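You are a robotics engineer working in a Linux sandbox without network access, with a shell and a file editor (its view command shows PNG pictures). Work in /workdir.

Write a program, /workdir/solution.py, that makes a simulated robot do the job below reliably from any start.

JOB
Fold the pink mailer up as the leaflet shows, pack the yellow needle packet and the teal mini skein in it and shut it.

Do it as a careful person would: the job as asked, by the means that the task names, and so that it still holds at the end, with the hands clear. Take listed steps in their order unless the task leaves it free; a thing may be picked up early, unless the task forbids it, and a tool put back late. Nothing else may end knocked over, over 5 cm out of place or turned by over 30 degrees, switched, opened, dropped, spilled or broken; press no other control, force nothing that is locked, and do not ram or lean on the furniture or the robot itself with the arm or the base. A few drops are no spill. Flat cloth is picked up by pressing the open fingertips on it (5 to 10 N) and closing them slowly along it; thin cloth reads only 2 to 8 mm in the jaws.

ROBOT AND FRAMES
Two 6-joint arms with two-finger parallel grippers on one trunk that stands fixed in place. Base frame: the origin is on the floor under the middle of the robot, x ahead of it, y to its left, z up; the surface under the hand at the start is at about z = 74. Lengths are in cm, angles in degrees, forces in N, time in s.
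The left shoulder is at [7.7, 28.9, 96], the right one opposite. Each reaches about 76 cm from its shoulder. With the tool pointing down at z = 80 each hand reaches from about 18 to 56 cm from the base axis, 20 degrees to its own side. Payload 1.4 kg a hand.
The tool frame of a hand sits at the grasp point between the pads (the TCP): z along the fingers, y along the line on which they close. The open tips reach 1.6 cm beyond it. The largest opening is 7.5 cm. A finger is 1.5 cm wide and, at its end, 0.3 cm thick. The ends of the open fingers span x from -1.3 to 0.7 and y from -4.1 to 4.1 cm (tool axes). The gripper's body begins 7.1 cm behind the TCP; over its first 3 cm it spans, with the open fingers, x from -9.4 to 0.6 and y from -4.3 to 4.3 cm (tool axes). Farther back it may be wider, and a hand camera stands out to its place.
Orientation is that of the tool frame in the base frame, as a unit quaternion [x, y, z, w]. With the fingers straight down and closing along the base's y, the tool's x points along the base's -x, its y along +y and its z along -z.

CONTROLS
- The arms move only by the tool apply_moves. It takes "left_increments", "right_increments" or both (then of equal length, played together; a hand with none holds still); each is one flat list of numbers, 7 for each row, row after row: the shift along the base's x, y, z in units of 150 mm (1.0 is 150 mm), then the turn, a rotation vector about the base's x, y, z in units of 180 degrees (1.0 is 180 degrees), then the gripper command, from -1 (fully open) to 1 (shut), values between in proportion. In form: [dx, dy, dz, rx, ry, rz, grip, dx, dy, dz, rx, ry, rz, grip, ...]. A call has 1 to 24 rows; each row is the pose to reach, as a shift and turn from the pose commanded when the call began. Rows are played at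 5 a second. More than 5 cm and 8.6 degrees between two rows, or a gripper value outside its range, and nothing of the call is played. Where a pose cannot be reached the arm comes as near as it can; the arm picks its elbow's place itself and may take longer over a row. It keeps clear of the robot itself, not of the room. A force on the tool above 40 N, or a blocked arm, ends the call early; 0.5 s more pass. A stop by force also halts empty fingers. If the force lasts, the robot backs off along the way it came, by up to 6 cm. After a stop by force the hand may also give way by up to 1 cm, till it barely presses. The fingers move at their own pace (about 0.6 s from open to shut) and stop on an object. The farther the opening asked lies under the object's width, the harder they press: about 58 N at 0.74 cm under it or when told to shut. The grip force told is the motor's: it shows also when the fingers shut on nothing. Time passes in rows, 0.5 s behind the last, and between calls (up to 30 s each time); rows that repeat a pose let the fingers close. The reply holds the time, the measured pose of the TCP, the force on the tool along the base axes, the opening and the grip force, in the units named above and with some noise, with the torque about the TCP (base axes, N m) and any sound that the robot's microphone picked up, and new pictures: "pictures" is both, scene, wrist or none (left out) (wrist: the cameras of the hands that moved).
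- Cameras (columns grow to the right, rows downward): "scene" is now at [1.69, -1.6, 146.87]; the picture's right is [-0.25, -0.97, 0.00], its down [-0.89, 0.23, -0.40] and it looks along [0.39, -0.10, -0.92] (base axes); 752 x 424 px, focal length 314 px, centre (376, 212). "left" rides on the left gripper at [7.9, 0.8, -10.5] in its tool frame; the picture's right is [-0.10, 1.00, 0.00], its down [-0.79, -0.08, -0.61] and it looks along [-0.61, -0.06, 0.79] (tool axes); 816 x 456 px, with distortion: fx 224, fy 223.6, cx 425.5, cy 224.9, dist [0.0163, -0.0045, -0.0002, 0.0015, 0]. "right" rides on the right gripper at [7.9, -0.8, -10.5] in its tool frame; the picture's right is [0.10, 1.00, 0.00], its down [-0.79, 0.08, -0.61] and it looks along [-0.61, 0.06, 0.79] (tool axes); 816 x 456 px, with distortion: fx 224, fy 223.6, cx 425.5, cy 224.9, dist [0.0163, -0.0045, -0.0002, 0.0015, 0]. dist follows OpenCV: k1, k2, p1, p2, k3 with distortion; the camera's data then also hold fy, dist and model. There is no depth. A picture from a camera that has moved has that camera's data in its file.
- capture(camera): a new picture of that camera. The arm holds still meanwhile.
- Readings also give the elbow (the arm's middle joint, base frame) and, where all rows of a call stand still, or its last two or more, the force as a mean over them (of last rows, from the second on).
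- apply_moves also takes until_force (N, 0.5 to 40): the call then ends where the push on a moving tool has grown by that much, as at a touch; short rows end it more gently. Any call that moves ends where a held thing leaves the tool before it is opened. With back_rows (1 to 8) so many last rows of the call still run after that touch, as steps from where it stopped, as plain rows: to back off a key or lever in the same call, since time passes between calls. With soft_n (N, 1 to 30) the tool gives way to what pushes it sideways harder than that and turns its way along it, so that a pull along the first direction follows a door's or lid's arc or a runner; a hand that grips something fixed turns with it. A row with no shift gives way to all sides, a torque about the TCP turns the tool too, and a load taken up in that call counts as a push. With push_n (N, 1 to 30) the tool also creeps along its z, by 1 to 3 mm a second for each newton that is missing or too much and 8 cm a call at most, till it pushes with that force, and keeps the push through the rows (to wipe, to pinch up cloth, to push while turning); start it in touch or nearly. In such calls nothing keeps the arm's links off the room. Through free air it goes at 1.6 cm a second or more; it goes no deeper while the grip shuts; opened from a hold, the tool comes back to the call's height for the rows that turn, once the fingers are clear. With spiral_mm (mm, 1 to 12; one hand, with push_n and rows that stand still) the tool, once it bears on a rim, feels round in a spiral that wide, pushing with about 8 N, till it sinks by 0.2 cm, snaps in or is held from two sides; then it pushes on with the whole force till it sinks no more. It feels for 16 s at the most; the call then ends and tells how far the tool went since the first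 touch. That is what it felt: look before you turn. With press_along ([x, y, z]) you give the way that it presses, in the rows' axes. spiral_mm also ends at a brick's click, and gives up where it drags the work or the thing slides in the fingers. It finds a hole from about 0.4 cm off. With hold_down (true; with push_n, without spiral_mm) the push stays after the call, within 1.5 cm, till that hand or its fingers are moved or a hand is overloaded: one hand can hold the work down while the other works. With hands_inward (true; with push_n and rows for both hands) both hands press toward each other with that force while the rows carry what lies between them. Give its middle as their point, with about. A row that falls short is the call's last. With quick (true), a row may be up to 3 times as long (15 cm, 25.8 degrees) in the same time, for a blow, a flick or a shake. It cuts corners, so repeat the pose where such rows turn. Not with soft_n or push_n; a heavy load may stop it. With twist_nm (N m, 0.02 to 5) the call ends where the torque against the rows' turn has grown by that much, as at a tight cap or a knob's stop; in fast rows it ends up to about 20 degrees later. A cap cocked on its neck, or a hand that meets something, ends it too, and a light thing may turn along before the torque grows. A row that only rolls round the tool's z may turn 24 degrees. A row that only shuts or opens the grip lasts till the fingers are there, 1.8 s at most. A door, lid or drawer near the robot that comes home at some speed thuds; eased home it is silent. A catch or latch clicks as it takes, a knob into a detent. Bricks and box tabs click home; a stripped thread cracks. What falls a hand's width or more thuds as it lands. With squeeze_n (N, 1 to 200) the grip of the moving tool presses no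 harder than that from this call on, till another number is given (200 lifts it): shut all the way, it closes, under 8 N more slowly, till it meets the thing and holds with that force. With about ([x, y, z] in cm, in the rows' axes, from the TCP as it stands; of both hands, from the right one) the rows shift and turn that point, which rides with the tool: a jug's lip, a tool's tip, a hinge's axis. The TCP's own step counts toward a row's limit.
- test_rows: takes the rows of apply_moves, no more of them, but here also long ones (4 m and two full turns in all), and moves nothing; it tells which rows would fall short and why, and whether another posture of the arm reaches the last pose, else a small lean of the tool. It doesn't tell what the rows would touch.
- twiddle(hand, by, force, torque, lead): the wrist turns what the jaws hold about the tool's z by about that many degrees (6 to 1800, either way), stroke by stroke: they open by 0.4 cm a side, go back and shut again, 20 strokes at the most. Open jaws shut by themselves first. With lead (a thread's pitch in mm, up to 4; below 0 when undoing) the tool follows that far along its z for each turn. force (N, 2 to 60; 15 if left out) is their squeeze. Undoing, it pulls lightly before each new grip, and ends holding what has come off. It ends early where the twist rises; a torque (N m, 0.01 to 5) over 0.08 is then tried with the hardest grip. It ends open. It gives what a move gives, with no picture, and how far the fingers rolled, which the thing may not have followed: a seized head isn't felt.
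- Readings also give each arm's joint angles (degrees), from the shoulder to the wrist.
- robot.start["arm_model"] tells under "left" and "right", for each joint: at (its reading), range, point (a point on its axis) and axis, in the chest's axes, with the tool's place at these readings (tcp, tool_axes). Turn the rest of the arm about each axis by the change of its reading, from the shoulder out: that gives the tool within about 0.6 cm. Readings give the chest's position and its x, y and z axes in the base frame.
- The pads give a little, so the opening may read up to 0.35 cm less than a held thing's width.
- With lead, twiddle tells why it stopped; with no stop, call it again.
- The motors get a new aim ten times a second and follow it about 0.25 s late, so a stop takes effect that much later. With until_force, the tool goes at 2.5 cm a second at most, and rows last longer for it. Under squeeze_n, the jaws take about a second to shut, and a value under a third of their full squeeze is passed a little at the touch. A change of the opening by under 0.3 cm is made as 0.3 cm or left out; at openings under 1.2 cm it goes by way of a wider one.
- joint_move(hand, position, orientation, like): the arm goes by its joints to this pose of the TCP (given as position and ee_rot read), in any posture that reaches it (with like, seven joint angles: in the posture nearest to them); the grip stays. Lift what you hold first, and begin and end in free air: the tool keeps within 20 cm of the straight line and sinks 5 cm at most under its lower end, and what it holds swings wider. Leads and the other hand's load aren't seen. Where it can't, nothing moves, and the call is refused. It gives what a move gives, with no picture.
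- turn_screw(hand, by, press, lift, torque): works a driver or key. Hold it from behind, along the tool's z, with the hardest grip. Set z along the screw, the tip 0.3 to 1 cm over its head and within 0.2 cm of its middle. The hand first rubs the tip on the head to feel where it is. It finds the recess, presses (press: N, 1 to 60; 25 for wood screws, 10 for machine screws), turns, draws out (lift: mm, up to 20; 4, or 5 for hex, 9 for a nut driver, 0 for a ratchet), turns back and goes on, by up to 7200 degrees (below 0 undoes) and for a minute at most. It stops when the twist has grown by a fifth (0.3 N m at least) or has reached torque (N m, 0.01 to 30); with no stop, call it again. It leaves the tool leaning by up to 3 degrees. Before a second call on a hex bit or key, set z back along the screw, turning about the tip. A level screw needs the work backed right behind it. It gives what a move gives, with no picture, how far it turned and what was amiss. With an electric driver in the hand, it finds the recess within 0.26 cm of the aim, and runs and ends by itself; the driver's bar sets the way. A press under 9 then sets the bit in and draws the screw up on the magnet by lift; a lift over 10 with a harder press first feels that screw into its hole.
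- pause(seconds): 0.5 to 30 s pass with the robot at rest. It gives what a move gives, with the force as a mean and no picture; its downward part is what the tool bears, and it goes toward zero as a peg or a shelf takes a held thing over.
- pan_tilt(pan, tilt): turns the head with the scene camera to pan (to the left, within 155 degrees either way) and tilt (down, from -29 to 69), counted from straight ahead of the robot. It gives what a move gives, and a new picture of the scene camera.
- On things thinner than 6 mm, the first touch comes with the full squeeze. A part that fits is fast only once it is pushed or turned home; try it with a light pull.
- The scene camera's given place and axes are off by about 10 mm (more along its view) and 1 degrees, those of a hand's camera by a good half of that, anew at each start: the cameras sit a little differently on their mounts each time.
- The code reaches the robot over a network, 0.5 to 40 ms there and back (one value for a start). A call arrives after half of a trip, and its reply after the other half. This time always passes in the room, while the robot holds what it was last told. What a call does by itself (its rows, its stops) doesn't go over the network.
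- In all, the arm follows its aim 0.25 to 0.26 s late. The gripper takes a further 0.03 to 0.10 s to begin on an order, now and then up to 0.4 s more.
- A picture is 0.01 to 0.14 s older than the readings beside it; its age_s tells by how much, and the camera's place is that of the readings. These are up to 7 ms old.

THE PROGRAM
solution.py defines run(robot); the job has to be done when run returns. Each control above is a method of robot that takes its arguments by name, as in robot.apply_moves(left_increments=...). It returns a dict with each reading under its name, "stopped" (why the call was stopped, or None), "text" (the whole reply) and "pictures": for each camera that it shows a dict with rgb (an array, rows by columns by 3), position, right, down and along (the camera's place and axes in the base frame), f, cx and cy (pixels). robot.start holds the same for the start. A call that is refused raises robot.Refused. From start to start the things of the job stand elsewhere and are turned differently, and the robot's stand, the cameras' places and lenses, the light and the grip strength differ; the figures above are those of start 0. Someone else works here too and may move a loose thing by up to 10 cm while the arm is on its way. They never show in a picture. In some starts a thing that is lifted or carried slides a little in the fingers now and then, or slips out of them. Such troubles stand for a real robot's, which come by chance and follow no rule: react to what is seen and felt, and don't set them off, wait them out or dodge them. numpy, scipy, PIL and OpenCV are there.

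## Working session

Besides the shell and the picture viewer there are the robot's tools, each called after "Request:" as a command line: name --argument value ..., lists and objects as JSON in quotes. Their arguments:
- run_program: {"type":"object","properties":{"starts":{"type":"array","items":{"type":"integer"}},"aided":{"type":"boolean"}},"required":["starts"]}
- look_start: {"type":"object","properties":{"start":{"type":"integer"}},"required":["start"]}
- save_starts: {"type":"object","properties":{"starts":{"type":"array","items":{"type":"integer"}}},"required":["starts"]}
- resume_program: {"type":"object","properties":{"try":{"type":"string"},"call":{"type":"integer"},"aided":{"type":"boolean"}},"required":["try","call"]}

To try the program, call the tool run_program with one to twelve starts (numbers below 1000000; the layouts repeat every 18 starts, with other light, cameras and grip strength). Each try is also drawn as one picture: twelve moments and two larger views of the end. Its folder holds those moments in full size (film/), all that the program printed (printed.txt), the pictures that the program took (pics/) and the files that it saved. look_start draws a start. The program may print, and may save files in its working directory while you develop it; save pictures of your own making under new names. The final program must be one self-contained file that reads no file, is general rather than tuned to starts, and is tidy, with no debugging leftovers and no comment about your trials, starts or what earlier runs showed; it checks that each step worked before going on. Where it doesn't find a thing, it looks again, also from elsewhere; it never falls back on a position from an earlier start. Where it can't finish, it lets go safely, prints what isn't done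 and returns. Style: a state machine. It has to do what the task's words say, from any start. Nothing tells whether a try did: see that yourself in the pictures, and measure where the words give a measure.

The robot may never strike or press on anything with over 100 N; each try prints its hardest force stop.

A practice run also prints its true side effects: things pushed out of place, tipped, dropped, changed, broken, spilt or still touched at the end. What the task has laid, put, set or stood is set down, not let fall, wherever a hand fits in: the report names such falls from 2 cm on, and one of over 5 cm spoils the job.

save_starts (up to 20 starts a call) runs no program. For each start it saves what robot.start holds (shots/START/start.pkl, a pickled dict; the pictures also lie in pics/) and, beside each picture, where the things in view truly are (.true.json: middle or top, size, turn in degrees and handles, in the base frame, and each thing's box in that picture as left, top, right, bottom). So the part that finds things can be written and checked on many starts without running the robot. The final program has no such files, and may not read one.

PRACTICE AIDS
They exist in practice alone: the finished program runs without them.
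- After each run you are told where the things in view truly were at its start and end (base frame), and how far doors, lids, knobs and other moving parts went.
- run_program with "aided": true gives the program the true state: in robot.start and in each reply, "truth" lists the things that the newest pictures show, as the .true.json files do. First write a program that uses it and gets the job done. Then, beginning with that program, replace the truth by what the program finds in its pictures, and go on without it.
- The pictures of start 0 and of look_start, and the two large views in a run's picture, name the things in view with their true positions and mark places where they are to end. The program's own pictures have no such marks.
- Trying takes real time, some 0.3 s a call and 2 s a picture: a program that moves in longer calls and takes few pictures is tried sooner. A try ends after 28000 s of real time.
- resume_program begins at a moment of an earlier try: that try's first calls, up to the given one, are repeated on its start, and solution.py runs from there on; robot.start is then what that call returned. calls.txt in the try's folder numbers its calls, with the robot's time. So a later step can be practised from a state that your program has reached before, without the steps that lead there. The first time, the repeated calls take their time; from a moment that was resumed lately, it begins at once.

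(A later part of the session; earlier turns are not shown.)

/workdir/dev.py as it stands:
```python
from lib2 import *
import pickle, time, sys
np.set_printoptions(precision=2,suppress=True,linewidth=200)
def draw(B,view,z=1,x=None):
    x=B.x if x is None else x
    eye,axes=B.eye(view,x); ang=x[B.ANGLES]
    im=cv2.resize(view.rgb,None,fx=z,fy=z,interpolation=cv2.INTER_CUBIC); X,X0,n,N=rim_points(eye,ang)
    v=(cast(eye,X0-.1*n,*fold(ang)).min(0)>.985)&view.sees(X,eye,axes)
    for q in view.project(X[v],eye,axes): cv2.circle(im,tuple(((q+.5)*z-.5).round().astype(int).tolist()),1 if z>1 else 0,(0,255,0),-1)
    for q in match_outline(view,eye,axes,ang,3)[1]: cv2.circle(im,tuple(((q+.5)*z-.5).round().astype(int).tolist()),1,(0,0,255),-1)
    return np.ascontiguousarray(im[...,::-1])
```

```bash
cd /workdir; cat lib2.py
```

```text
from lib1 import *

# ---------------------------------------------------------------- seeing

CAMERA_AT = {side: np.array([7.9, 0.8 * s, -10.45]) for side, s in SIGN.items()}
FINGER_ENDS = np.array([[0.55, 3.93, 1.6], [0.55, -3.93, 1.6]])


def pick(image, pixels):
    pixels = np.atleast_2d(pixels).astype('f4')
    flat = pixels.reshape(len(pixels), -1, 2)
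    values = cv2.remap(image, flat[..., 0], flat[..., 1], cv2.INTER_LINEAR, borderMode=cv2.BORDER_REPLICATE)
    return values.reshape(pixels.shape[:-1] + image.shape[2:])


def read_pose(reading, side):
    return np.array(reading[side + '_position'], float), Rot.from_quat(reading[side + '_ee_rot']).as_matrix()


class View:
    """One picture, with its lens and the readings that go with it."""

    def __init__(self, camera, picture, reading):
        self.camera, self.rgb = camera, np.asarray(picture['rgb'])
        self.position = np.array(picture['position'], float)
        self.axes = Rot.from_matrix(np.c_[picture['right'], picture['down'], picture['along']]).as_matrix()
        self.focal = np.array([picture['f'], picture.get('fy', picture['f'])], float)
        self.centre = np.array([picture['cx'], picture['cy']], float)
        self.dist = np.array(picture.get('dist', np.zeros(5)), float)
        self.joints = {side: inverse(side, *read_pose(reading, side)) for side in SIGN}
        self.widths = {side: reading[side + '_grip_width'] for side in SIGN}
        if camera in SIGN:
            self.mount = read_pose(reading, camera)[1].T @ self.axes
        self.smooth = cv2.GaussianBlur(self.rgb.astype('f4'), (0, 0), 0.7)
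        red, green, blue = cv2.split(self.smooth)
        self.pink = red - 1.05 * blue - np.maximum(green - blue, 0)

    def project(self, points, eye, axes):
        local = (points - eye) @ axes
        depth = np.maximum(local[..., 2], 1e-3)
        x, y = np.clip(local[..., 0] / depth, -2.6, 2.6), np.clip(local[..., 1] / depth, -2.6, 2.6)
        k1, k2, p1, p2, k3 = self.dist
        r = x * x + y * y
        gain = 1 + r * (k1 + r * (k2 + r * k3))
        bent = [x * gain + 2 * p1 * x * y + p2 * (r + 2 * x * x), y * gain + p1 * (r + 2 * y * y) + 2 * p2 * x * y]
        return np.stack(bent, -1) * self.focal + self.centre

    def sees(self, points, eye, axes, border=4):
        local, pixels = (points - eye) @ axes, self.project(points, eye, axes)
        size = np.array(self.rgb.shape[1::-1])
        ahead = (local[..., 2] > 2) & (np.linalg.norm(local[..., :2], axis=-1) < 2.4 * local[..., 2])
        return ahead & np.all((pixels > border) & (pixels < size - 1 - border), -1)


def match_outline(view, eye, axes, angles, reach):
    """Pairs the mailer's outline with the nearest edges of pink: rim indices, pixels, normals, number sought."""
    points, middle, outward, face = rim_points(eye, angles)
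    free = np.isinf(cast(eye, middle + .45 * outward, *fold(angles))).all(0)
    i = np.flatnonzero(free & view.sees(points, eye, axes))
    if not len(i):
        return i, np.zeros((0, 2)), np.zeros((0, 2)), 0
    pixels = view.project(points[i], eye, axes)
    along = view.project(points[i] + .05 * np.cross(face[i], outward[i]), eye, axes) - pixels
    normal = unit(np.c_[along[:, 1], -along[:, 0]])
    normal *= np.sign(np.sum(normal * (view.project(points[i] + .05 * outward[i], eye, axes) - pixels), 1))[:, None]
    steps = np.arange(-reach - 3, reach + 3.1, .5)
    line = pixels[:, None] + steps[None, :, None] * normal[:, None]
    pink, colour = pick(view.pink, line), pick(view.smooth, line)[:, :-12]
    drop, inside, outside, steps = pink[:, 4:-8] - pink[:, 8:-4], pink[:, :-12], pink[:, 12:], steps[6:-6]
    edge = (inside > .18 * colour[..., 0]) & (outside < .5 * inside) & (inside > 12)
    score = np.where(edge, drop / np.maximum(inside, 10), 0) * np.exp(-.5 * (steps / reach) ** 2)
    row, k = np.arange(len(i)), np.clip(score.argmax(1), 1, len(steps) - 2)
    for _ in range(3):
        k = np.clip(k + (drop[row, k + 1] > drop[row, k]) - 1 * (drop[row, k - 1] > drop[row, k]), 1, len(steps) - 2)
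    a, b, c = drop[row, k - 1], drop[row, k], drop[row, k + 1]
    offset = steps[k] + .5 * np.clip((a - c) / (2 * np.minimum(a - 2 * b + c, -1e-3)), -1, 1)
    found = pixels + offset[:, None] * normal
    beyond = 4 + .5 * view.focal[0] / ((points[i] - eye) @ axes)[:, 2]
    lit = pick(view.smooth, found + beyond[:, None] * normal)[:, 2] > .85 * colour[row, k, 2]
    keep = (score.max(1) > .25) & lit
    return i[keep], found[keep], normal[keep], len(i)


def find_finger_ends(views):
    """Pixels of the two open fingers' ends: they stay dark while the background changes between views."""
    view = views[0]
    bright = np.sort([v.rgb.mean(2) for v in views], 0)[round(.8 * (len(views) - 1))].astype('f4')
    ends = []
    for guess in view.project(FINGER_ENDS, CAMERA_AT[view.camera], view.mount):
        x, y = guess.astype(int) - 30
        patch = cv2.resize(bright[y:y + 80, x:x + 60], None, fx=4, fy=4, interpolation=cv2.INTER_CUBIC)
        level = cv2.threshold(np.clip(patch, 0, 255).astype('u1'), 0, 1, cv2.THRESH_OTSU)[0]
        for _ in range(2):
            labels = cv2.connectedComponents((patch < level).astype('u1'))[1]
            rows, columns = np.nonzero(labels == np.bincount(labels[-1][labels[-1] > 0], minlength=2).argmax())
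            top = rows.min()
            middle = columns[rows < top + 10].mean()
            above = patch[max(top - 24, 0):max(top - 12, 1), max(int(middle) - 10, 0):int(middle) + 10]
            level = (np.median(patch[rows, columns][rows < top + 60]) + np.median(above)) / 2
        ends.append([x + (middle + .5) / 4 - .5, y + top / 4 - .5])
    return np.array(ends)


class Belief:
    """Kalman estimate of the arms' joint offsets, the cameras' mounts, and the mailer's pose and fold angles."""

    OFFSETS = {'left': slice(0, 6), 'right': slice(6, 12)}
    MOUNT = {'left': slice(12, 18), 'right': slice(18, 24), 'scene': slice(24, 30)}
    SHIFT = {'left': slice(30, 33), 'right': slice(33, 36)}
    POSE, ANGLES = slice(36, 42), slice(42, 42 + len(PANELS))
    BACKLASH = np.array([.1, .12, .1, .15, .2, .3])

    def __init__(self):
        self.x = np.zeros(self.ANGLES.stop)
        self.x[self.POSE] = [40, 0, TABLE, 0, 0, -90]
        spread = ([1.2, 1, 1, 3, 3, 3] * 2 + [.5] * 12 + [1, 1, 1.5, 1, 1, 1]
                  + [.5] * 6 + [20, 20, .05, .05, .05, 90] + [.02] * len(PANELS))
        link = np.eye(len(self.x))
        for side, s in SIGN.items():
            p, _, points, axes = chain(side, inverse(side, np.array([35, 10 * s, 85.]), DOWN))
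            link[self.SHIFT[side], self.OFFSETS[side]] = -np.radians(np.cross(axes, p - points)).T
        self.cov = link @ np.diag(np.square(spread)) @ link.T

    def reset(self, k, value, spread):
        self.x[k], self.cov[k, :], self.cov[:, k] = value, 0, 0
        self.cov[k, k] = spread ** 2

    def expect(self, panel, angle, spread):
        self.reset(self.ANGLES.start + PANEL[panel], angle, spread)

    def place(self, x, y, yaw, spread, spread_yaw):
        for k, value, s in ((0, x, spread), (1, y, spread), (5, yaw, spread_yaw)):
            self.reset(self.POSE.start + k, value, s)

    def loosen(self, spread, spread_yaw):
        for k, s in ((0, spread), (1, spread), (5, spread_yaw)):
            self.cov[self.POSE.start + k, self.POSE.start + k] += s ** 2

    def angle(self, panel):
        return self.x[self.ANGLES][PANEL[panel]]

    def spread(self, panel):
        return np.sqrt(np.diag(self.cov)[self.ANGLES][PANEL[panel]])

    def frame(self, x=None):
        pose = (self.x if x is None else x)[self.POSE]
        return pose[:3].copy(), spin([pose[3], pose[4], 0]) @ turn(2, pose[5])

    def camera(self, view, x=None, lash=np.zeros(6)):
        """The camera's true place and axes in the base frame."""
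        x = self.x if x is None else x
        mount = x[self.MOUNT[view.camera]]
        if view.camera == 'scene':
            return view.position + view.axes @ (mount[:3] + .1 * lash[:3]), view.axes @ spin(mount[3:] + .1 * lash[3:])
        p, R = forward(view.camera, view.joints[view.camera] + x[self.OFFSETS[view.camera]] + lash)
        p = p + x[self.SHIFT[view.camera]]
        return p + R @ (CAMERA_AT[view.camera] + mount[:3]), R @ spin(mount[3:]) @ view.mount

    def eye(self, view, x=None, lash=np.zeros(6)):
        """The camera's place and axes in the mailer frame."""
        (origin, frame), (p, R) = self.frame(x), self.camera(view, x, lash)
        return frame.T @ (p - origin), frame.T @ R

    def learn_finger_ends(self, views):
        view, seen = views[0], find_finger_ends(views).ravel()
        k = self.MOUNT[view.camera]

        def predict(mount):
            return view.project(FINGER_ENDS, CAMERA_AT[view.camera] + mount[:3], spin(mount[3:]) @ view.mount).ravel()

        x = self.x.copy()
        for _ in range(3):
            slope = np.zeros((4, len(x)))
            slope[:, k] = np.array([(predict(x[k] + 1e-3 * e) - predict(x[k])) / 1e-3 for e in np.eye(6)]).T
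            gain = self.cov @ slope.T @ np.linalg.inv(slope @ self.cov @ slope.T + .6 ** 2 * np.eye(4))
            x = self.x + gain @ (seen - predict(x[k]) + slope @ (x - self.x))
        self.x, self.cov = x, self.cov - gain @ slope @ self.cov

    def linearise(self, view, x, lash, i, found, normal):
        """Distances of the matched edges from the predicted outline, and their slopes over state and backlash."""
        eye, axes = self.eye(view, x, lash)
        angles = x[self.ANGLES]
        points = rim_points(eye, angles, i)[0]

        def miss(points, eye, axes):
            return np.sum((view.project(points, eye, axes) - found) * normal, 1)

        error, full = miss(points, eye, axes), np.r_[x, lash]
        slope = np.zeros((len(i), len(full)))
        used = np.r_[self.MOUNT[view.camera], self.POSE, len(x):len(full)]
        if view.camera in SIGN:
            used = np.r_[used, self.OFFSETS[view.camera], self.SHIFT[view.camera]]
        for k, step in zip(used, 1e-3 * np.eye(len(full))[used]):
            moved = full + step
            slope[:, k] = (miss(points, *self.eye(view, moved[:-6], moved[-6:])) - error) / 1e-3
        for k in np.flatnonzero(np.diag(self.cov)[self.ANGLES] > .01):
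            bent = rim_points(eye, angles + 1e-2 * np.eye(len(angles))[k], i)[0]
            slope[:, self.ANGLES.start + k] = np.clip((miss(bent, eye, axes) - error) / 1e-2, -20, 20)
        return error, slope

    def fit(self, views, reaches, start=None):
        """Fits the outline in the views: state, covariance, and the number of edge points that agree."""
        n = len(self.x)
        prior = np.diag(np.r_[np.zeros(n), np.tile(self.BACKLASH ** -2, len(views))])
        prior[:n, :n] = np.linalg.inv(self.cov)
        mean = np.r_[self.x, np.zeros(6 * len(views))]
        state = mean.copy()
        if start is not None:
            state[:n] = start
        for reach in reaches:
            slots = [np.r_[:n, n + 6 * j:n + 6 * j + 6] for j in range(len(views))]
            matches = [match_outline(view, *self.eye(view, state[:n], state[slot[n:]]), state[self.ANGLES], reach)
                       for view, slot in zip(views, slots)]
            scale = max(.6, reach / 4)
            for _ in range(2):
                info, pull, agree = prior.copy(), prior @ (state - mean), 0
                for view, slot, match in zip(views, slots, matches):
                    if len(match[0]):
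                        error, slope = self.linearise(view, state[:n], state[slot[n:]], *match[:3])
                        weight = (1 + (error / scale) ** 2) ** -2 / (2 * scale) ** 2
                        info[np.ix_(slot, slot)] += slope.T @ (slope * weight[:, None])
                        pull[slot] += slope.T @ (weight * error)
                        agree += int(np.sum(abs(error) < 1.2))
                state = state - np.linalg.solve(info, pull)
        return state[:n], np.linalg.inv(info)[:n, :n], agree

    def update(self, views, reaches=(8, 5, 3, 3)):
        self.x, self.cov, agree = self.fit(views, reaches)
        return agree
```

```bash
cd /workdir; cat lib3.py; cat dev2.py; cat dry.py; cat hand.py
```

```text
from lib2 import *

# ---------------------------------------------------------------- moving

TIP = np.array([0.1, 0., 1.6])
FRICTION = np.array([.06, .3, .3, .65, .55, .8])
STIFFNESS = np.array([240., 380., 380., 15., 15., 13.])


class Pose:
    """A true pose of the TCP in the base frame, the opening, and the force that the tips shall exert."""

    def __init__(self, p, R, width=None, force=None):
        self.p, self.R, self.width = np.array(p, float), R, width
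        self.force = np.zeros(3) if force is None else np.array(force, float)

    def toward(self, other, part):
        return Pose(self.p + part * (other.p - self.p), spin(part * between(self.R, other.R)) @ self.R,
                    self.width + part * (other.width - self.width), self.force + part * (other.force - self.force))

    def moved(self, shift=(0, 0, 0), width=None, force=None):
        return Pose(self.p + shift, self.R, width, force)


class Arm:
    """What one arm was last told, and how its joints' friction is being made up for."""

    def __init__(self, side, reading):
        self.sent = read_pose(reading, side)
        self.joints = inverse(side, *self.sent)
        self.lead, self.trim = np.zeros(6), np.zeros(6)
        self.aim = Pose(*self.sent, reading[side + '_grip_width'])


class Rig:
    """The robot, driven in true poses: readings and commands pass through the belief's calibration."""

    def __init__(self, robot):
        self.robot, self.reading, self.belief = robot, robot.start, Belief()
        self.arms = {side: Arm(side, robot.start) for side in SIGN}

    def call(self, control, **arguments):
        reply = getattr(self.robot, control)(**arguments)
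        if 'left_position' in reply:
            self.reading = reply
        return reply

    def view(self, camera):
        reply = self.call('capture', camera=camera)
        return View(camera, reply['pictures'][camera], self.reading)

    def joints_read(self, side):
        q = inverse(side, *read_pose(self.reading, side))
        return np.delete(self.reading[side + '_joint angles'], 2) if q is None else q

    def joints_for(self, side, pose):
        q = inverse(side, pose.p - self.belief.x[Belief.SHIFT[side]], pose.R)
        return None if q is None else q - self.belief.x[Belief.OFFSETS[side]]

    def pose_at(self, side, q):
        p, R = forward(side, q + self.belief.x[Belief.OFFSETS[side]])
        return Pose(p + self.belief.x[Belief.SHIFT[side]], R)

    def pose(self, side):
        return self.pose_at(side, self.joints_read(side))

    def command(self, side, pose):
        """The pose to send so that the arm gets to this true pose in spite of friction, and exerts its force."""
        arm, q = self.arms[side], self.joints_for(side, pose)
        if q is None:
            raise Trouble(f'the {side} arm cannot reach {np.round(pose.p)}')
        arm.lead = np.clip(arm.lead + 8 * (q - arm.joints), -FRICTION, FRICTION)
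        arm.joints, arm.aim = q, pose
        p, R, points, axes = chain(side, q)
        torque = np.cross(axes, p + R @ TIP - points) @ pose.force / 100
        q = q + arm.lead + arm.trim + np.degrees(torque / STIFFNESS)
        return forward(side, np.clip(q, JOINT_LOW + .5, JOINT_HIGH - .5))

    def move(self, step=3., **paths):
        """Plays the hands' lists of poses together, at so many cm a row."""
        paths = {side: path if isinstance(path, list) else [path] for side, path in paths.items()}
        rows = []
        for k in range(max(map(len, paths.values()))):
            legs, count = {}, 1
            for side, path in paths.items():
                start, goal = self.arms[side].aim, path[min(k, len(path) - 1)]
                goal = Pose(goal.p, goal.R, start.width if goal.width is None else goal.width, goal.force)
                legs[side] = start, goal
                count = max(count, np.linalg.norm(goal.p - start.p) / step, np.linalg.norm(goal.force - start.force) / 3,
                            np.linalg.norm(between(start.R, goal.R)) / min(7., 6. * step),
                            abs(goal.width - start.width) / (2 * step))
            count = int(np.ceil(count - 1e-6))
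            for j in range(1, count + 1):
                poses = {side: start.toward(goal, j / count) for side, (start, goal) in legs.items()}
                rows.append({side: Pose(*self.command(side, pose), pose.width) for side, pose in poses.items()})
        return self.play(rows)

    def play(self, rows):
        last = {side: Pose(*self.arms[side].sent, row.width) for side, row in rows[0].items()}
        short = []
        for row in rows:
            count = int(max(max(np.linalg.norm(row[s].p - last[s].p) / 4.8,
                                np.linalg.norm(between(last[s].R, row[s].R)) / 8.4) for s in row)) + 1
            short += [{s: last[s].toward(row[s], j / count) for s in row} for j in range(1, count + 1)]
            last = row
        for first in range(0, len(short), 24):
            batch, arguments = short[first:first + 24], {}
            for side in last:
                p, R = self.arms[side].sent
                arguments[side + '_increments'] = [
                    float(value) for row in batch for value in
                    (*(row[side].p - p) / 15, *between(R, row[side].R) / 180, np.clip(1 - row[side].width / 3.75, -1, 1))]
                self.arms[side].sent = batch[-1][side].p, batch[-1][side].R
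            if self.call('apply_moves', **arguments)['stopped']:
                for side in SIGN:
                    self.forget_command(side)
                return False
        return True

    def forget_command(self, side):
        """Takes up the arm where it stands, after a move that ended early."""
        arm, width = self.arms[side], self.arms[side].aim.width
        arm.sent, arm.joints, arm.aim = read_pose(self.reading, side), self.joints_read(side), self.pose(side)
        arm.lead, arm.aim.width = np.zeros(6), width

    def miss(self, side):
        now, aim = self.pose(side), self.arms[side].aim
        return now.p + now.R @ TIP - aim.p - aim.R @ TIP

    def settle(self, *sides, within=0.1):
        """Nudges free hands until their tips are where they were sent."""
        for _ in range(4):
            off = [side for side in sides if np.linalg.norm(self.miss(side)) > within]
            if not off:
                return
            for side in off:
                arm = self.arms[side]
                error = arm.joints - self.joints_read(side)
                lead = np.clip(arm.lead + np.where(abs(error) > .15 * FRICTION + .05, 8 * error, 0), -FRICTION, FRICTION)
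                arm.trim = np.clip(arm.trim + np.where(abs(lead - arm.lead) < .1 * FRICTION, .7 * error, 0), -1.5, 1.5)
                arm.lead = lead
            self.move(**{side: self.arms[side].aim for side in off})


class Trouble(Exception):
    """A step of the job cannot be done as planned."""

from dev import *
from lib3 import *
class DevRig(Rig):
    def __init__(s,robot):
        super().__init__(robot); s.n=0; s.truth={}; s.note(robot.start); s.logq=[]
    def note(s,r):
        for t in r.get('truth') or []: s.truth[t['name'].replace('pink mailer ','')]=t
    def call(s,control,**a):
        r=super().call(control,**a); s.n+=1; s.note(r)
        if r.get('stopped'): print('   STOP',s.n,r['stopped'][:150])
        for l in r['text'].split('\n'):
            if any(w in l for w in ('sound','click','thud','heard','short','crack')): print('   SAYS',s.n,l[:200])
        if control=='apply_moves':
            for h in SIGN:
                if h+'_increments' in a: s.logq.append((s.n,h,inverse(h,*s.arms[h].sent),s.joints_read(h),s.arms[h].joints,s.arms[h].lead.copy(),np.array(r[h+'_force']),np.array(r[h+'_wrist_torque']),s.arms[h].aim.force))
        return r
    def angles(s):
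        ab=lambda n:''.join(w[0] for w in n.split()).upper() if n!='lid' else 'LID'
        return ' '.join(f"{ab(n)}={t['now']:.0f}" for n,t in sorted(s.truth.items()) if 'now' in t and abs(t['now'])>0.6)
    def at(s,h,u,v,z,R,w=None,tip=TIP,f=(0,0,0)):
        o,F=s.belief.frame(); return Pose(o+F@[u,v,z]-F@R@tip,F@R,w,F@np.array(f,float))
    def tip(s,h,tip=TIP):
        o,F=s.belief.frame(); P=s.pose(h); return F.T@(P.p+P.R@tip-o)
    def lg(s,tag,tl=TIP,tr=TIP):
        F=s.belief.frame()[1]; m=s.truth.get('pink mailer',{})
        print(s.n,tag,'L',s.tip('left',tl),(F.T@s.reading['left_force']).round().astype(int),'R',s.tip('right',tr),(F.T@s.reading['right_force']).round().astype(int),m.get('centre'),m.get('tilt'),s.angles())
    def look(s,*cams,loose=(.3,1),reaches=(20,12,8,5,3,3)):
        if type(s.robot).__name__=='Fake': return
        V=[s.view(c) for c in cams]; B=s.belief; m=s.truth['pink mailer']; o=B.x[B.POSE]
        if np.hypot(*(o[:2]-m['centre'][:2]))>.6 or abs(wrap(o[5]-m['yaw']))>2: B.place(*m['centre'][:2],m['yaw'],.5,1)
        B.loosen(*loose)
        for n,t in s.truth.items():
            if 'now' in t: B.expect(n.replace(' wall','') .replace('wall top','top').replace('lid wing','wing').replace('tuck ',''),t['now'],1)
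        n=B.update(V,reaches); print('   look',n,B.x[B.POSE][[0,1,5]],m['centre'][:2],m['yaw']); return V
    def jm(s,h,P):
        q=s.joints_for(h,P); p,R=forward(h,q); a=s.arms[h]; w=a.aim.width
        a.sent=(p,R); s.call('joint_move',hand=h,position=p.tolist(),orientation=Rot.from_matrix(R).as_quat().tolist()); a.joints=q; a.lead=np.zeros(6); a.trim=np.zeros(6); a.aim=Pose(P.p,P.R,w)
    def save(s):
        r=s.robot; s.robot=None; rd=s.reading; s.reading=None
        pickle.dump(dict(x=s.belief.x,cov=s.belief.cov,n=s.n,truth=s.truth,logq=s.logq,arms={h:(a.sent,a.joints,a.lead,a.trim,(a.aim.p,a.aim.R,a.aim.width,a.aim.force)) for h,a in s.arms.items()}),open(f'ck{s.n}.pkl','wb')); s.robot=r; s.reading=rd; print('saved',s.n)
    def load(s,path):
        d=pickle.load(open(path,'rb')); s.belief.x,s.belief.cov,s.n=d['x'],d['cov'],d['n']; s.truth={**d['truth'],**s.truth}
        for h,t in d['arms'].items():
            a=s.arms[h]; a.sent,a.joints,a.lead,a.trim=t[:4]; a.aim=Pose(*t[4])
def lean(yaw=0,tu=0,tv=0):
    "in the mailer frame: yaw about own axis (0: camera toward the front), then tips lean toward +u, +v"
    return turn(0,tv)@turn(1,-tu)@turn(2,90+yaw)@DOWN
def devcal(g):
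    m=g.truth['pink mailer']; B=g.belief; B.place(*m['centre'][:2],m['yaw'],.5,1)
    for h,s in SIGN.items():
        p=[30.,35.*s,100.]; g.call('joint_move',hand=h,position=p,orientation=[0,1,0,0]); a=g.arms[h]; a.sent=(np.array(p),DOWN); a.joints=inverse(h,*a.sent); a.aim=Pose(p,DOWN,7.5)
    V={h:[] for h in SIGN}
    for h,s in SIGN.items():
        for u,v,z,yaw,tu,tv in ((-10,-3,12,-20,0,0),(-9,1,7,-80,15,0),(-6,3,6,-40,35,10),(-6,0,8,10,30,0),(-9,0,6,0,-10,20)):
            g.move(**{h:g.at(h,s*u,v,z,lean(s*yaw,s*tu,tv),7.5)}); V[h].append(g.view(h))
        g.move(**{h:g.at(h,-20*s,-5,16,lean(-20*s,10*s,10))})
    for h in SIGN: B.learn_finger_ends(V[h])
    import copy; B0=copy.deepcopy(B); order=[V[h][k] for k in range(5) for h in SIGN]
    print([B.update([v],(30,20,12,8,5,3,3)) for v in order]); B.x,B.cov,n=B0.fit(order,(8,5,3,3),B.x); print(n,B.x[:12],B.x[B.POSE])
# dry.py : runs solution.py against ideal kinematics, prints worst joint margins per call
import sys,pickle,numpy as np
import solution as S
from scipy.spatial.transform import Rotation as Rot
class Fake:
    class Refused(Exception): pass
    def __init__(s):
        s.start=pickle.load(open('shots/6/start.pkl','rb')); s.r=dict(s.start); s.r['stopped']=None; s.r['text']=''; s.r['truth']=[]; s.rig=None
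    def reply(s):
        r=dict(s.r)
        for h,a in s.rig.arms.items():
            r[h+'_position'],r[h+'_ee_rot']=a.sent[0],Rot.from_matrix(a.sent[1]).as_quat(); r[h+'_force']=[0,0,0]; r[h+'_grip_width']=a.aim.width
        return r
    def __getattr__(s,name): return lambda **k: s.reply()
f=Fake(); init=S.DevRig.__init__
def ini(s,robot): init(s,robot); f.rig=s
S.DevRig.__init__=ini; S.DevRig.save=lambda s:None
cmd=S.Rig.command; worst={}
def command(s,side,pose):
    q=s.joints_for(side,pose); m=S.joint_margin(q)
    if q is None or m<8 or q[2]<35: worst[side]=(pose.p,q)
    if q is None: print('UNREACHABLE',side,pose.p); return s.arms[side].sent
    return cmd(s,side,pose)
S.Rig.command=command
def lg(s,tag,*a,**k):
    if worst: print(tag,worst); worst.clear()
S.DevRig.lg=lg
S.View=lambda *a:type("V",(),{})()
S.Rig.view=lambda s,c:S.View()
S.run(f); print('dry done',worst)
from dev import *
from scipy.spatial import ConvexHull
import itertools
def box(x,y,z): return np.array(list(itertools.product(x,y,z)),float)
def cyl(c,r,z,n=10): return np.array([[c[0]+r*np.cos(a),c[1]+r*np.sin(a),zz] for a in np.arange(n)*2*np.pi/n for zz in z])
def hand_parts(side,w):
    parts={}
    for s,n in ((1,'f+'),(-1,'f-')):
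        f=np.array([[.6,0,1.6],[-.2,0,1.6],[.6,.3,1.6],[-.2,.3,1.6],[.6,0,-6.3],[.6,2.5,-6.3],[-9.4,0,-6.3],[-9.4,2.5,-6.3],[-9.4,0,-5.5],[-9.4,2.2,-5.5]])
        f[:,1]=s*(f[:,1]+w/2); parts[n]=f
    parts['body']=box((-9.4,.6),(-4.3,4.3),(-9.5,-6.3)); parts['motor']=cyl((-4.4,0),2.9,(-9.5,-20))
    y=.8*SIGN[side]; parts['cam']=box((7.6,10.4),(y-1.4,y+1.4),(-13.3,-10.4)); parts['rod']=box((-2,8),(-.6,.6),(-12.6,-11.4))
    return parts
def hull_edges(P):
    H=ConvexHull(P); E=set()
    for i,s in enumerate(H.simplices):
        for j in range(3):
            k=H.neighbors[i,j]
            if H.equations[i,:3]@H.equations[k,:3]<.995: E.add(tuple(sorted(np.delete(s,j))))
    return list(E)
```

```bash
cd /workdir; cat dev.py mk.py mont.py crop.py; cat e9.py; cat e13.py; ls runs; python3 tab.py 2>/dev/null | head -40; ls v
```

```text
from lib2 import *
import pickle, time, sys
np.set_printoptions(precision=2,suppress=True,linewidth=200)
def draw(B,view,z=1,x=None):
    x=B.x if x is None else x
    eye,axes=B.eye(view,x); ang=x[B.ANGLES]
    im=cv2.resize(view.rgb,None,fx=z,fy=z,interpolation=cv2.INTER_CUBIC); X,X0,n,N=rim_points(eye,ang)
    v=(cast(eye,X0-.1*n,*fold(ang)).min(0)>.985)&view.sees(X,eye,axes)
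    for q in view.project(X[v],eye,axes): cv2.circle(im,tuple(((q+.5)*z-.5).round().astype(int).tolist()),1 if z>1 else 0,(0,255,0),-1)
    for q in match_outline(view,eye,axes,ang,3)[1]: cv2.circle(im,tuple(((q+.5)*z-.5).round().astype(int).tolist()),1,(0,0,255),-1)
    return np.ascontiguousarray(im[...,::-1])
import sys,re
src=''
for f in sys.argv[1:]:
    t=open(f).read()
    t=t.split("if __name__=='__main__'")[0]
    t=re.sub(r'^from (dev\w*|lib\w*) import \*\n','',t,flags=re.M)
    src+=t
open('solution.py','w').write(src)
import sys,cv2,numpy as np,os
# mont.py out cols scale files...
out,cols,sc=sys.argv[1],int(sys.argv[2]),float(sys.argv[3])
ims=[]
for f in sys.argv[4:]:
    im=cv2.imread(f); im=cv2.resize(im,(int(816*sc),int(456*sc)),interpolation=cv2.INTER_AREA if sc<1 else cv2.INTER_CUBIC)
    im=(255*(im/255.)**0.7).astype(np.uint8)
    cv2.putText(im,os.path.basename(f)[:-4],(5,18),0,0.55,(0,255,255),2); ims.append(im)
while len(ims)%cols: ims.append(ims[0]*0)
cv2.imwrite(out,np.vstack([np.hstack(ims[i:i+cols]) for i in range(0,len(ims),cols)]))
import sys,cv2,numpy as np,os
# crop.py out cols zoom x0 y0 x1 y1 files
out,cols,z=sys.argv[1],int(sys.argv[2]),float(sys.argv[3]); x0,y0,x1,y1=map(int,sys.argv[4:8]); ims=[]
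for f in sys.argv[8:]:
    im=cv2.resize(cv2.imread(f)[y0:y1,x0:x1],None,fx=z,fy=z,interpolation=cv2.INTER_CUBIC); im=(255*(im/255.)**0.7).astype(np.uint8)
    cv2.putText(im,os.path.basename(f)[:-4],(5,18),0,0.55,(0,255,255),2); ims.append(im)
while len(ims)%cols: ims.append(ims[0]*0)
cv2.imwrite(out,np.vstack([np.hstack(ims[i:i+cols]) for i in range(0,len(ims),cols)]))
def run(robot):
    g=DevRig(robot); g.load('/workdir/runs/009_start6/ck25.pkl'); h='right'
    U=5; W=7.5; g.belief.x[g.belief.POSE][:2]-=g.belief.frame()[1][:2,1]*0.3
    for GA,sq,fz in ((0,6,12),(0,15,22),(30,4,10),(30,15,22)):
        x0=0.6 if GA>0 else 0.1
        A=lambda w:np.array([x0,-w/2-.15,1.6]); Bt=lambda w:np.array([x0,w/2+.15,1.6])
        def lg(t):
            w=g.reading['right_grip_width']; F=g.belief.frame()[1]
            print(t,'A',g.tip(h,A(w))[1:],'B',g.tip(h,Bt(w))[1:],w,(F.T@g.reading['right_force']).round()[1:],(F.T@g.reading['right_wrist_torque'])[:1],g.reading['right_gripper_force'],g.truth['front wall']['now'])
        R=lambda psi:lean(90,-GA,-psi)
        vA=-4.85; print('--',GA,sq,fz)
        g.move(right=g.at(h,U,vA,3,R(-2.5),W,A(W))); g.view(h)
        g.move(step=.7,right=g.at(h,U,vA,.7,R(-2.5),W,A(W)))
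        g.move(step=.3,right=g.at(h,U,vA,.29,R(-2.5),W,A(W),f=(0,0,-8)))
        g.call('apply_moves',right_increments=[0,0,0,0,0,0,-1],squeeze_n=sq)
        def go(th,f=10,step=.3):
            c,s=np.cos(np.radians(th)),np.sin(np.radians(th)); d=np.array([-5.9-6.26*c-vA,6.26*s-.29]); w=np.linalg.norm(d)-.15
            g.move(step=step,right=g.at(h,U,vA,.29,R(np.degrees(np.arctan2(d[1],-d[0]))),3,A(w),f=(0,0,-f))); lg(f'th{th}')
        go(0,fz,3)
        for th in (2,4,6,8,10,13,16,20,25,30,35):
            go(th,fz)
            if g.reading['right_grip_width']<5.5: break
        P=g.arms[h].aim; g.move(right=Pose(P.p,P.R,7.5)); g.move(right=Pose(P.p+[0,0,3],P.R,7.5)); lg('open')
        if g.truth['front wall']['now']>3: break
        m=g.truth['pink mailer']; print(m['centre'],m['yaw'])
    g.save()
def run(robot):
    g=DevRig(robot); g.load('/workdir/runs/016_start6/ck108.pkl'); h='right'
    U=3; W=0; T=np.array([0.1,0,1.6]); RR=lean(60,-10,35); RL=lean(-90,20,-10)
    def lg(t):
        F=g.belief.frame()[1]
        print(t,g.tip(h,T)[1:],(F.T@g.reading['right_force']).round(1)[1:],g.reading['left_force'][2],g.truth.get('front wall',{}).get('now'),g.truth['pink mailer']['centre'])
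        if type(robot).__name__=='Fake': g.lg(t)
    g.move(right=g.at(h,U,-12,4,RR,W,T),left=g.at('left',0,2,4,lean(-60,15,-10),0)); g.jm('left',g.at('left',-1,2.5,5,RL,0)); g.jm(h,g.at(h,U,-12,5,RR,W,T)); g.look('left','right')
    g.move(right=g.at(h,U,-11,3,RR,W,T)); 
    g.move(step=.7,left=g.at('left',-1,2.5,.29,RL,0,f=(0,0,-18))); lg('near')
    def arc(a,r=4.8,off=.35,f=5):
        c,s=np.cos(np.radians(a)),np.sin(np.radians(a)); return g.at(h,U,-5.9-r*c-off*s,.15+r*s-off*c,RR,W,T,f=(0,f*s,f*c))
    a=40
    for top,wait,back in ((100,0,40),(100,30,45),(100,30,50),(100,30,50),(130,0,50),(150,0,55),(165,0,60),(178,0,65),(178,20,70)):
        g.move(step=.8,right=[arc(x) for x in np.linspace(a,top,8)]); lg(f'up{top}')
        if wait: g.call('pause',seconds=wait); lg(f'{wait}s')
        a=back
        g.move(step=.8,right=[arc(x,f=0) for x in np.linspace(top,a,8)]); lg('   back')
    g.view(h); g.call('pause',seconds=30); lg('30s'); g.lg('end'); g.save()
002_start5
003_start5
004_start5
005_start5
006_start5
007_start16
007_start5
008_start5
009_start6
010_start6
011_start6
012_start6
013_start6
014_start6
015_start6
016_start6
017_start6
018_start6
0 mailer [27.7, -2.9, 74.1] [18.6, 11.8, 0.3] -114.0 | pk [[43.3, -32.3, 74.8], [8.5, 2.4, 1.7], 119.0] | sk [[28.7, 20.0, 75.7], [8.8, 3.5, 3.6], -19.0, 22] L [32.07, 10.09, 95.21] R [28.02, -18.2, 102.66] [-0.0, -0.0, 96.0] [  1.7  -1.6 146.9] 313.8 (424, 752, 3) 224.0 (456, 816, 3)
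{'name': 'pink mailer inside', 'top': [28.0, -3.0, 74.3], 'size': [14.2, 9.1], 'yaw': -114.0}
1 mailer [26.3, -0.5, 74.1] [18.6, 11.8, 0.3] -117.0 | pk [[25.5, -37.2, 74.8], [8.5, 2.4, 1.7], 64.0] | sk [[29.9, 27.1, 75.7], [8.8, 3.5, 3.6], -49.0, 22] L [31.15, 12.35, 95.17] R [30.09, -14.55, 101.09] [0.01, -0.01, 96.0] [  1.2  -0.7 146.4] 316.5 (424, 752, 3) 224.0 (456, 816, 3)
{'name': 'pink mailer inside', 'top': [26.7, -0.7, 74.3], 'size': [14.2, 9.1], 'yaw': -117.0}
2 mailer [41.0, -11.4, 74.1] [18.6, 11.8, 0.3] 11.0 | pk [[42.4, -32.3, 74.8], [8.5, 2.4, 1.7], 80.0] | sk [[51.5, 20.5, 75.7], [8.8, 3.5, 3.6], -47.0, 22] L [28.98, 41.86, 95.12] R [33.01, -21.74, 98.64] [-0.0, -0.01, 96.0] [  2.5  -3.4 148.1] 288.9 (424, 752, 3) 224.0 (456, 816, 3)
3 mailer [33.8, 5.9, 74.1] [18.6, 11.8, 0.3] -65.0 | pk [[36.6, -28.6, 74.8], [8.5, 2.4, 1.7], 156.0] | sk [[24.3, 29.6, 75.7], [8.8, 3.5, 3.6], 22.0, 22] L [29.61, 15.4, 100.73] R [30.98, -12.32, 99.58] [-0.02, -0.02, 95.99] [  1.8   0.6 146.8] 341.2 (424, 752, 3) 224.0 (456, 816, 3)
4 mailer [29.6, 8.3, 74.1] [18.6, 11.8, 0.3] -76.0 | pk [[27.3, -31.0, 74.8], [8.5, 2.4, 1.7], -89.0] | sk [[34.8, 32.9, 75.7], [8.8, 3.5, 3.6], 11.0, 22] L [33.37, 21.52, 98.87] R [26.64, -7.11, 100.2] [0.0, 0.0, 95.98] [  1.8   0.2 146.8] 328.3 (424, 752, 3) 224.0 (456, 816, 3)
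5 mailer [42.8, 6.5, 74.1] [18.6, 11.8, 0.3] -79.0 | pk [[42.2, -33.4, 74.8], [8.5, 2.4, 1.7], -81.0] | sk [[39.0, 33.6, 75.7], [8.8, 3.5, 3.6], -26.0, 22] L [33.69, 20.92, 95.16] R [34.73, -49.9, 95.15] [0.01, -0.01, 96.0] [  2.6   0.3 147.4] 352.5 (424, 752, 3) 224.0 (456, 816, 3)
6 mailer [42.3, -0.2, 74.1] [18.6, 11.8, 0.3] -72.0 | pk [[32.3, -41.0, 74.8], [8.5, 2.4, 1.7], -42.0] | sk [[47.6, 26.1, 75.7], [8.8, 3.5, 3.6], -33.0, 22] L [25.92, 8.79, 100.87] R [29.46, -15.73, 101.67] [0.0, -0.0, 96.01] [  2.4  -1.4 147.4] 297.9 (424, 752, 3) 224.0 (456, 816, 3)
7 mailer [40.5, -11.2, 74.1] [18.6, 11.8, 0.3] -17.0 | pk [[40.0, -31.7, 74.8], [8.5, 2.4, 1.7], 141.0] | sk [[43.9, 28.1, 75.7], [8.8, 3.5, 3.6], 6.0, 22] L [27.02, 5.21, 98.3] R [28.4, -56.83, 95.35] [0.02, 0.01, 96.02] [ 2.400e+00 -1.000e-01  1.473e+02] 343.9 (424, 752, 3) 224.0 (456, 816, 3)
8 mailer [37.1, -2.2, 74.1] [18.6, 11.8, 0.3] -121.0 | pk [[47.2, -37.4, 74.8], [8.5, 2.4, 1.7], 99.0] | sk [[35.7, 25.6, 75.7], [8.8, 3.5, 3.6], -24.0, 22] L [26.03, 8.8, 99.22] R [35.87, -16.08, 95.32] [0.0, -0.0, 96.01] [  2.3  -1.2 147.3] 296.1 (424, 752, 3) 224.0 (456, 816, 3)
9 mailer [40.9, 14.4, 74.1] [18.6, 11.8, 0.3] -106.0 | pk [[25.2, -20.4, 74.8], [8.5, 2.4, 1.7], -150.0] | sk [[53.7, 39.8, 75.7], [8.8, 3.5, 3.6], -22.0, 22] L [20.45, 51.67, 100.18] R [27.42, -1.47, 95.21] [0.01, -0.03, 95.99] [  2.1   1.4 147.2] 333.3 (424, 752, 3) 224.0 (456, 816, 3)
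10 mailer [44.5, 8.6, 74.1] [18.6, 11.8, 0.3] -55.0 | pk [[67.4, -16.7, 74.8], [8.5, 2.4, 1.7], 169.0] | sk [[62.2, 34.1, 75.7], [8.8, 3.5, 3.6], -27.0, 22] L [23.14, 49.03, 99.13] R [35.93, -47.62, 95.04] [0.0, 0.02, 96.0] [  2.6   3.4 148.2] 295.5 (424, 752, 3) 224.0 (456, 816, 3)
11 mailer [45.9, 5.2, 74.1] [18.6, 11.8, 0.3] -154.0 | pk [[40.9, -27.5, 74.8], [8.5, 2.4, 1.7], -150.0] | sk [[41.2, 26.1, 75.7], [8.8, 3.5, 3.6], -36.0, 22] L [24.86, 47.28, 100.72] R [32.28, -8.56, 95.34] [0.01, -0.02, 95.99] [  3.4   1.5 148.4] 262.6 (424, 752, 3) 224.0 (456, 816, 3)
12 mailer [43.4, 0.4, 74.1] [18.6, 11.8, 0.3] -160.0 | pk [[46.4, -37.1, 74.8], [8.5, 2.4, 1.7], 10.0] | sk [[50.6, 23.7, 75.7], [8.8, 3.5, 3.6], 23.0, 22] L [26.8, 45.0, 98.91] R [30.48, -13.39, 97.41] [-0.0, 0.0, 96.02] [  3.1  -0.9 147.9] 330.3 (424, 752, 3) 224.0 (456, 816, 3)
13 mailer [46.7, 12.5, 74.1] [18.6, 11.8, 0.3] -131.0 | pk [[47.0, -12.0, 74.8], [8.5, 2.4, 1.7], -40.0] | sk [[52.3, 33.0, 75.7], [8.8, 3.5, 3.6], -1.0, 22] L [21.76, 50.93, 100.03] R [29.32, -41.16, 95.01] [-0.01, -0.01, 96.0] [  3.1  -1.1 148. ] 270.3 (424, 752, 3) 224.0 (456, 816, 3)
14 mailer [32.1, 10.7, 74.1] [18.6, 11.8, 0.3] 178.0 | pk [[44.0, -29.4, 74.8], [8.5, 2.4, 1.7], -24.0] | sk [[36.5, 28.6, 75.7], [8.8, 3.5, 3.6], -5.0, 22] L [28.9, 16.88, 100.83] R [26.06, -8.22, 102.0] [-0.01, 0.0, 96.0] [  2.   -0.8 147. ] 257.6 (424, 752, 3) 224.0 (456, 816, 3)
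15 mailer [46.5, -0.2, 74.1] [18.6, 11.8, 0.3] -119.0 | pk [[37.9, -28.8, 74.8], [8.5, 2.4, 1.7], -152.0] | sk [[57.7, 27.2, 75.7], [8.8, 3.5, 3.6], -41.0, 22] L [26.26, 46.14, 95.21] R [31.05, -12.32, 95.22] [-0.01, 0.0, 96.0] [  3.6  -1.  148.5] 295.0 (424, 752, 3) 224.0 (456, 816, 3)
16 mailer [44.3, -10.8, 74.1] [18.6, 11.8, 0.3] -82.0 | pk [[45.7, -45.0, 74.8], [8.5, 2.4, 1.7], -60.0] | sk [[58.7, 28.5, 75.7], [8.8, 3.5, 3.6], -9.0, 22] L [36.64, 46.51, 95.05] R [37.23, -23.36, 95.17] [-0.02, 0.0, 96.0] [  3.4  -2.8 148.8] 331.1 (424, 752, 3) 224.0 (456, 816, 3)
17 mailer [39.5, 3.2, 74.1] [18.6, 11.8, 0.3] -134.0 | pk [[32.9, -31.3, 74.8], [8.5, 2.4, 1.7], -143.0] | sk [[43.0, 35.7, 75.7], [8.8, 3.5, 3.6], -33.0, 22] L [37.6, 24.16, 95.3] R [26.15, -7.76, 100.25] [0.01, -0.01, 96.01] [  2.3   0.2 147.2] 315.4 (424, 752, 3) 224.0 (456, 816, 3)
pink mailer left outer wall    15 [-12.5    0.02   0.    -9.33   0.     0.     0.     1.     0.     0.     0.     0.    90.     0.  ] 0.07
pink mailer left wall top      12 [-15.99   0.02   0.   -15.62   0.03   0.     0.     1.     0.     0.     0.     0.    90.     0.  ] 0.08
pink mailer left inner wall    11 [-19.41   0.02   0.   -16.33   0.03   0.     0.     1.     0.   -21.75   0.01   0.    90.     0.  ] 0.12
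pink mailer left front ear     16 [-11.62  -8.91   0.    -8.99  -9.13   0.     0.     1.     0.   -13.7   -8.52   0.    90.     0.  ] 0.08
pink mailer left back ear      14 [-11.62   8.92   0.    -8.98   9.13   0.     0.     1.     0.   -13.69   8.54   0.    90.     0.  ] 0.08
pink mailer front wall         16 [-0.02 -9.03  0.   -0.01 -5.9   0.   -1.    0.    0.    0.    0.    0.   90.    0.  ] 0.05
pink mailer back wall          16 [ 0.02  9.06  0.    0.    5.9   0.    1.   -0.    0.    0.    0.    0.   90.    0.  ] 0.06
pink mailer right back ear     13 [11.63  8.89  0.    9.01  9.1   0.   -0.   -1.    0.   13.71  8.5   0.   90.    0.  ] 0.09
pink mailer left lid wing      10 [-10.55  18.02   0.    -8.2   17.8    0.     0.     1.     0.   -12.77  19.24   0.    90.     0.  ] 0.12
pink mailer right outer wall   15 [12.5  -0.02  0.    9.33 -0.02  0.   -0.   -1.    0.    0.    0.    0.   90.    0.  ] 0.05
pink mailer right wall top     14 [15.97 -0.04  0.   15.63 -0.04  0.   -0.   -1.    0.    0.    0.    0.   90.    0.  ] 0.09
pink mailer right inner wall   13 [19.41 -0.04  0.   16.32 -0.04  0.   -0.   -1.    0.   21.73 -0.05  0.   90.    0.  ] 0.11
pink mailer right lid wing     9 [10.56 18.    0.    8.24 17.76  0.   -0.   -1.    0.   12.85 19.19  0.   90.    0.  ] 0.12
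pink mailer right front ear    13 [11.59 -8.95  0.    8.97 -9.14  0.   -0.   -1.    0.   13.66 -8.55  0.   90.    0.  ] 0.06
pink mailer tuck flap          5 [-0.03 26.45  0.   -0.06 23.64  0.    1.   -0.    0.   -0.05 28.44  0.   90.    0.  ] 0.16
pink mailer lid                8 [ 0.05 17.94  0.    0.01 12.21  0.    1.   -0.    0.    0.    0.    0.   90.    0.  ] 0.12
a.png
b.png
scenes0.png
scenes1.png
scenes2.png
```

View /workdir/start0/pics/000_scene.png

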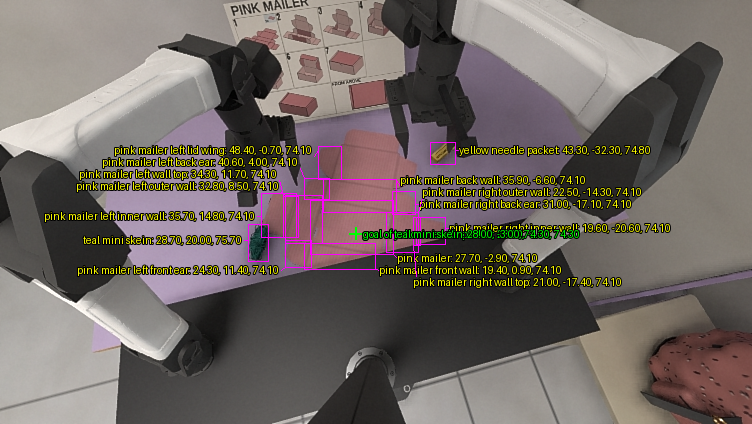

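```bash
cd /workdir; ls runs/017_start6 runs/017_start6/film runs/017_start6/pics | head -60; cat e8.py | head -30; cat e14.py
```

```text
runs/017_start6:
calls.txt
ck139.pkl
film
film.png
pics
printed.txt
solution.py

runs/017_start6/film:
00_111s.png
01_118s.png
02_139s.png
03_147s.png
04_165s.png
05_187s.png
06_225s.png
07_295s.png
08_313s.png
09_332s.png
10_387s.png
11_387s.png

runs/017_start6/pics:
137_right.json
137_right.png
141_left.json
141_left.png
142_right.json
142_right.png
174_right.json
174_right.png
def run(robot):
    g=DevRig(robot); g.load('/workdir/runs/009_start6/ck25.pkl'); h='right'
    U=5; GA=30; W=7.5
    A=lambda w:np.array([0.6,-w/2-.15,1.6]); Bt=lambda w:np.array([0.6,w/2+.15,1.6])
    def lg(t):
        w=g.reading['right_grip_width']; F=g.belief.frame()[1]
        print(g.n,t,'A',g.tip(h,A(w)),'B',g.tip(h,Bt(w)),w,(F.T@g.reading['right_force']).round(),F.T@g.reading['right_wrist_torque'],g.reading['right_gripper_force'],g.truth['pink mailer']['centre'],g.angles()); g.lg0(t)
    g.lg0=(lambda t:g.lg(t)) if type(robot).__name__=='Fake' else (lambda t:0)
    R=lambda psi:lean(90,-GA,-psi)
    vA=-5.0
    g.move(right=g.at(h,U,vA,4,R(-2.5),W,A(W))); lg('over')
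    g.move(step=.7,right=g.at(h,U,vA,.7,R(-2.5),W,A(W))); lg('near'); g.view(h)
    g.move(step=.3,right=g.at(h,U,vA,.29,R(-2.5),W,A(W),f=(0,0,-6))); lg('down')
    g.call('apply_moves',right_increments=[0,0,0,0,0,0,-1],squeeze_n=8)
    def go(th,f=10,step=.3):
        c,s=np.cos(np.radians(th)),np.sin(np.radians(th)); d=np.array([-5.9-6.26*c-vA,6.26*s-.29]); w=np.linalg.norm(d)-.15
        g.move(step=step,right=g.at(h,U,vA,.29,R(np.degrees(np.arctan2(d[1],-d[0]))),3,A(w),f=(0,0,-f))); lg(f'th{th}')
    go(0,6,3); g.view(h); lg('shut')
    for th in (0,3,6,12,20,30,40): go(th)
    g.view(h); g.view('scene'); lg('top')
    P=g.arms[h].aim; g.move(right=Pose(P.p,P.R,7.5,P.force)); lg('open'); g.call('pause',seconds=3); lg('3s')
    g.save()
def run(robot):
    g=DevRig(robot); g.load('/workdir/runs/009_start6/ck25.pkl'); V=[]
    P=lambda p,R,w:Pose(p,R,w)
    for k,(yawR,tilt,w) in enumerate(((0,0,7.5),(0,0,0),(60,0,5),(-70,0,5))):
        g.move(right=P([38,-7,80],turn(2,yawR)@DOWN,w),left=P([38,9,78],turn(0,-35)@turn(2,-85)@DOWN,7.5)); g.call('pause',seconds=.5); V.append(g.view('left')); V[-1].truth=0
    g.move(right=P([40,-25,92],DOWN,7.5),left=P([34,15,84],turn(2,-10)@DOWN,7.5)); g.call('pause',seconds=.5); V.append(g.view('left'))
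    for k,(x,y,z,yaw) in enumerate(((30,25,95,-90),(34,10,84,-90),(28,14,82,-80))):
        g.move(left=P([x,y,z],turn(2,yaw)@DOWN,7.5)); g.call('pause',seconds=.5); V.append(g.view('left'))
    pickle.dump([v.__dict__ for v in V],open('V.pkl','wb'))
    for z in (76,80,84,88,92):
        for x in (22,16,12,8):
            p,R=g.arms['right'].sent
            t=robot.test_rows(right_increments=[*((np.array([30,-12,z])-p)/15),*(between(R,turn(2,90)@DOWN)/180),-1,*((np.array([x,-12,z])-p)/15),*(between(R,turn(2,90)@DOWN)/180),-1])['text']
            print(z,x,t[:170].replace('\n',' '))
```

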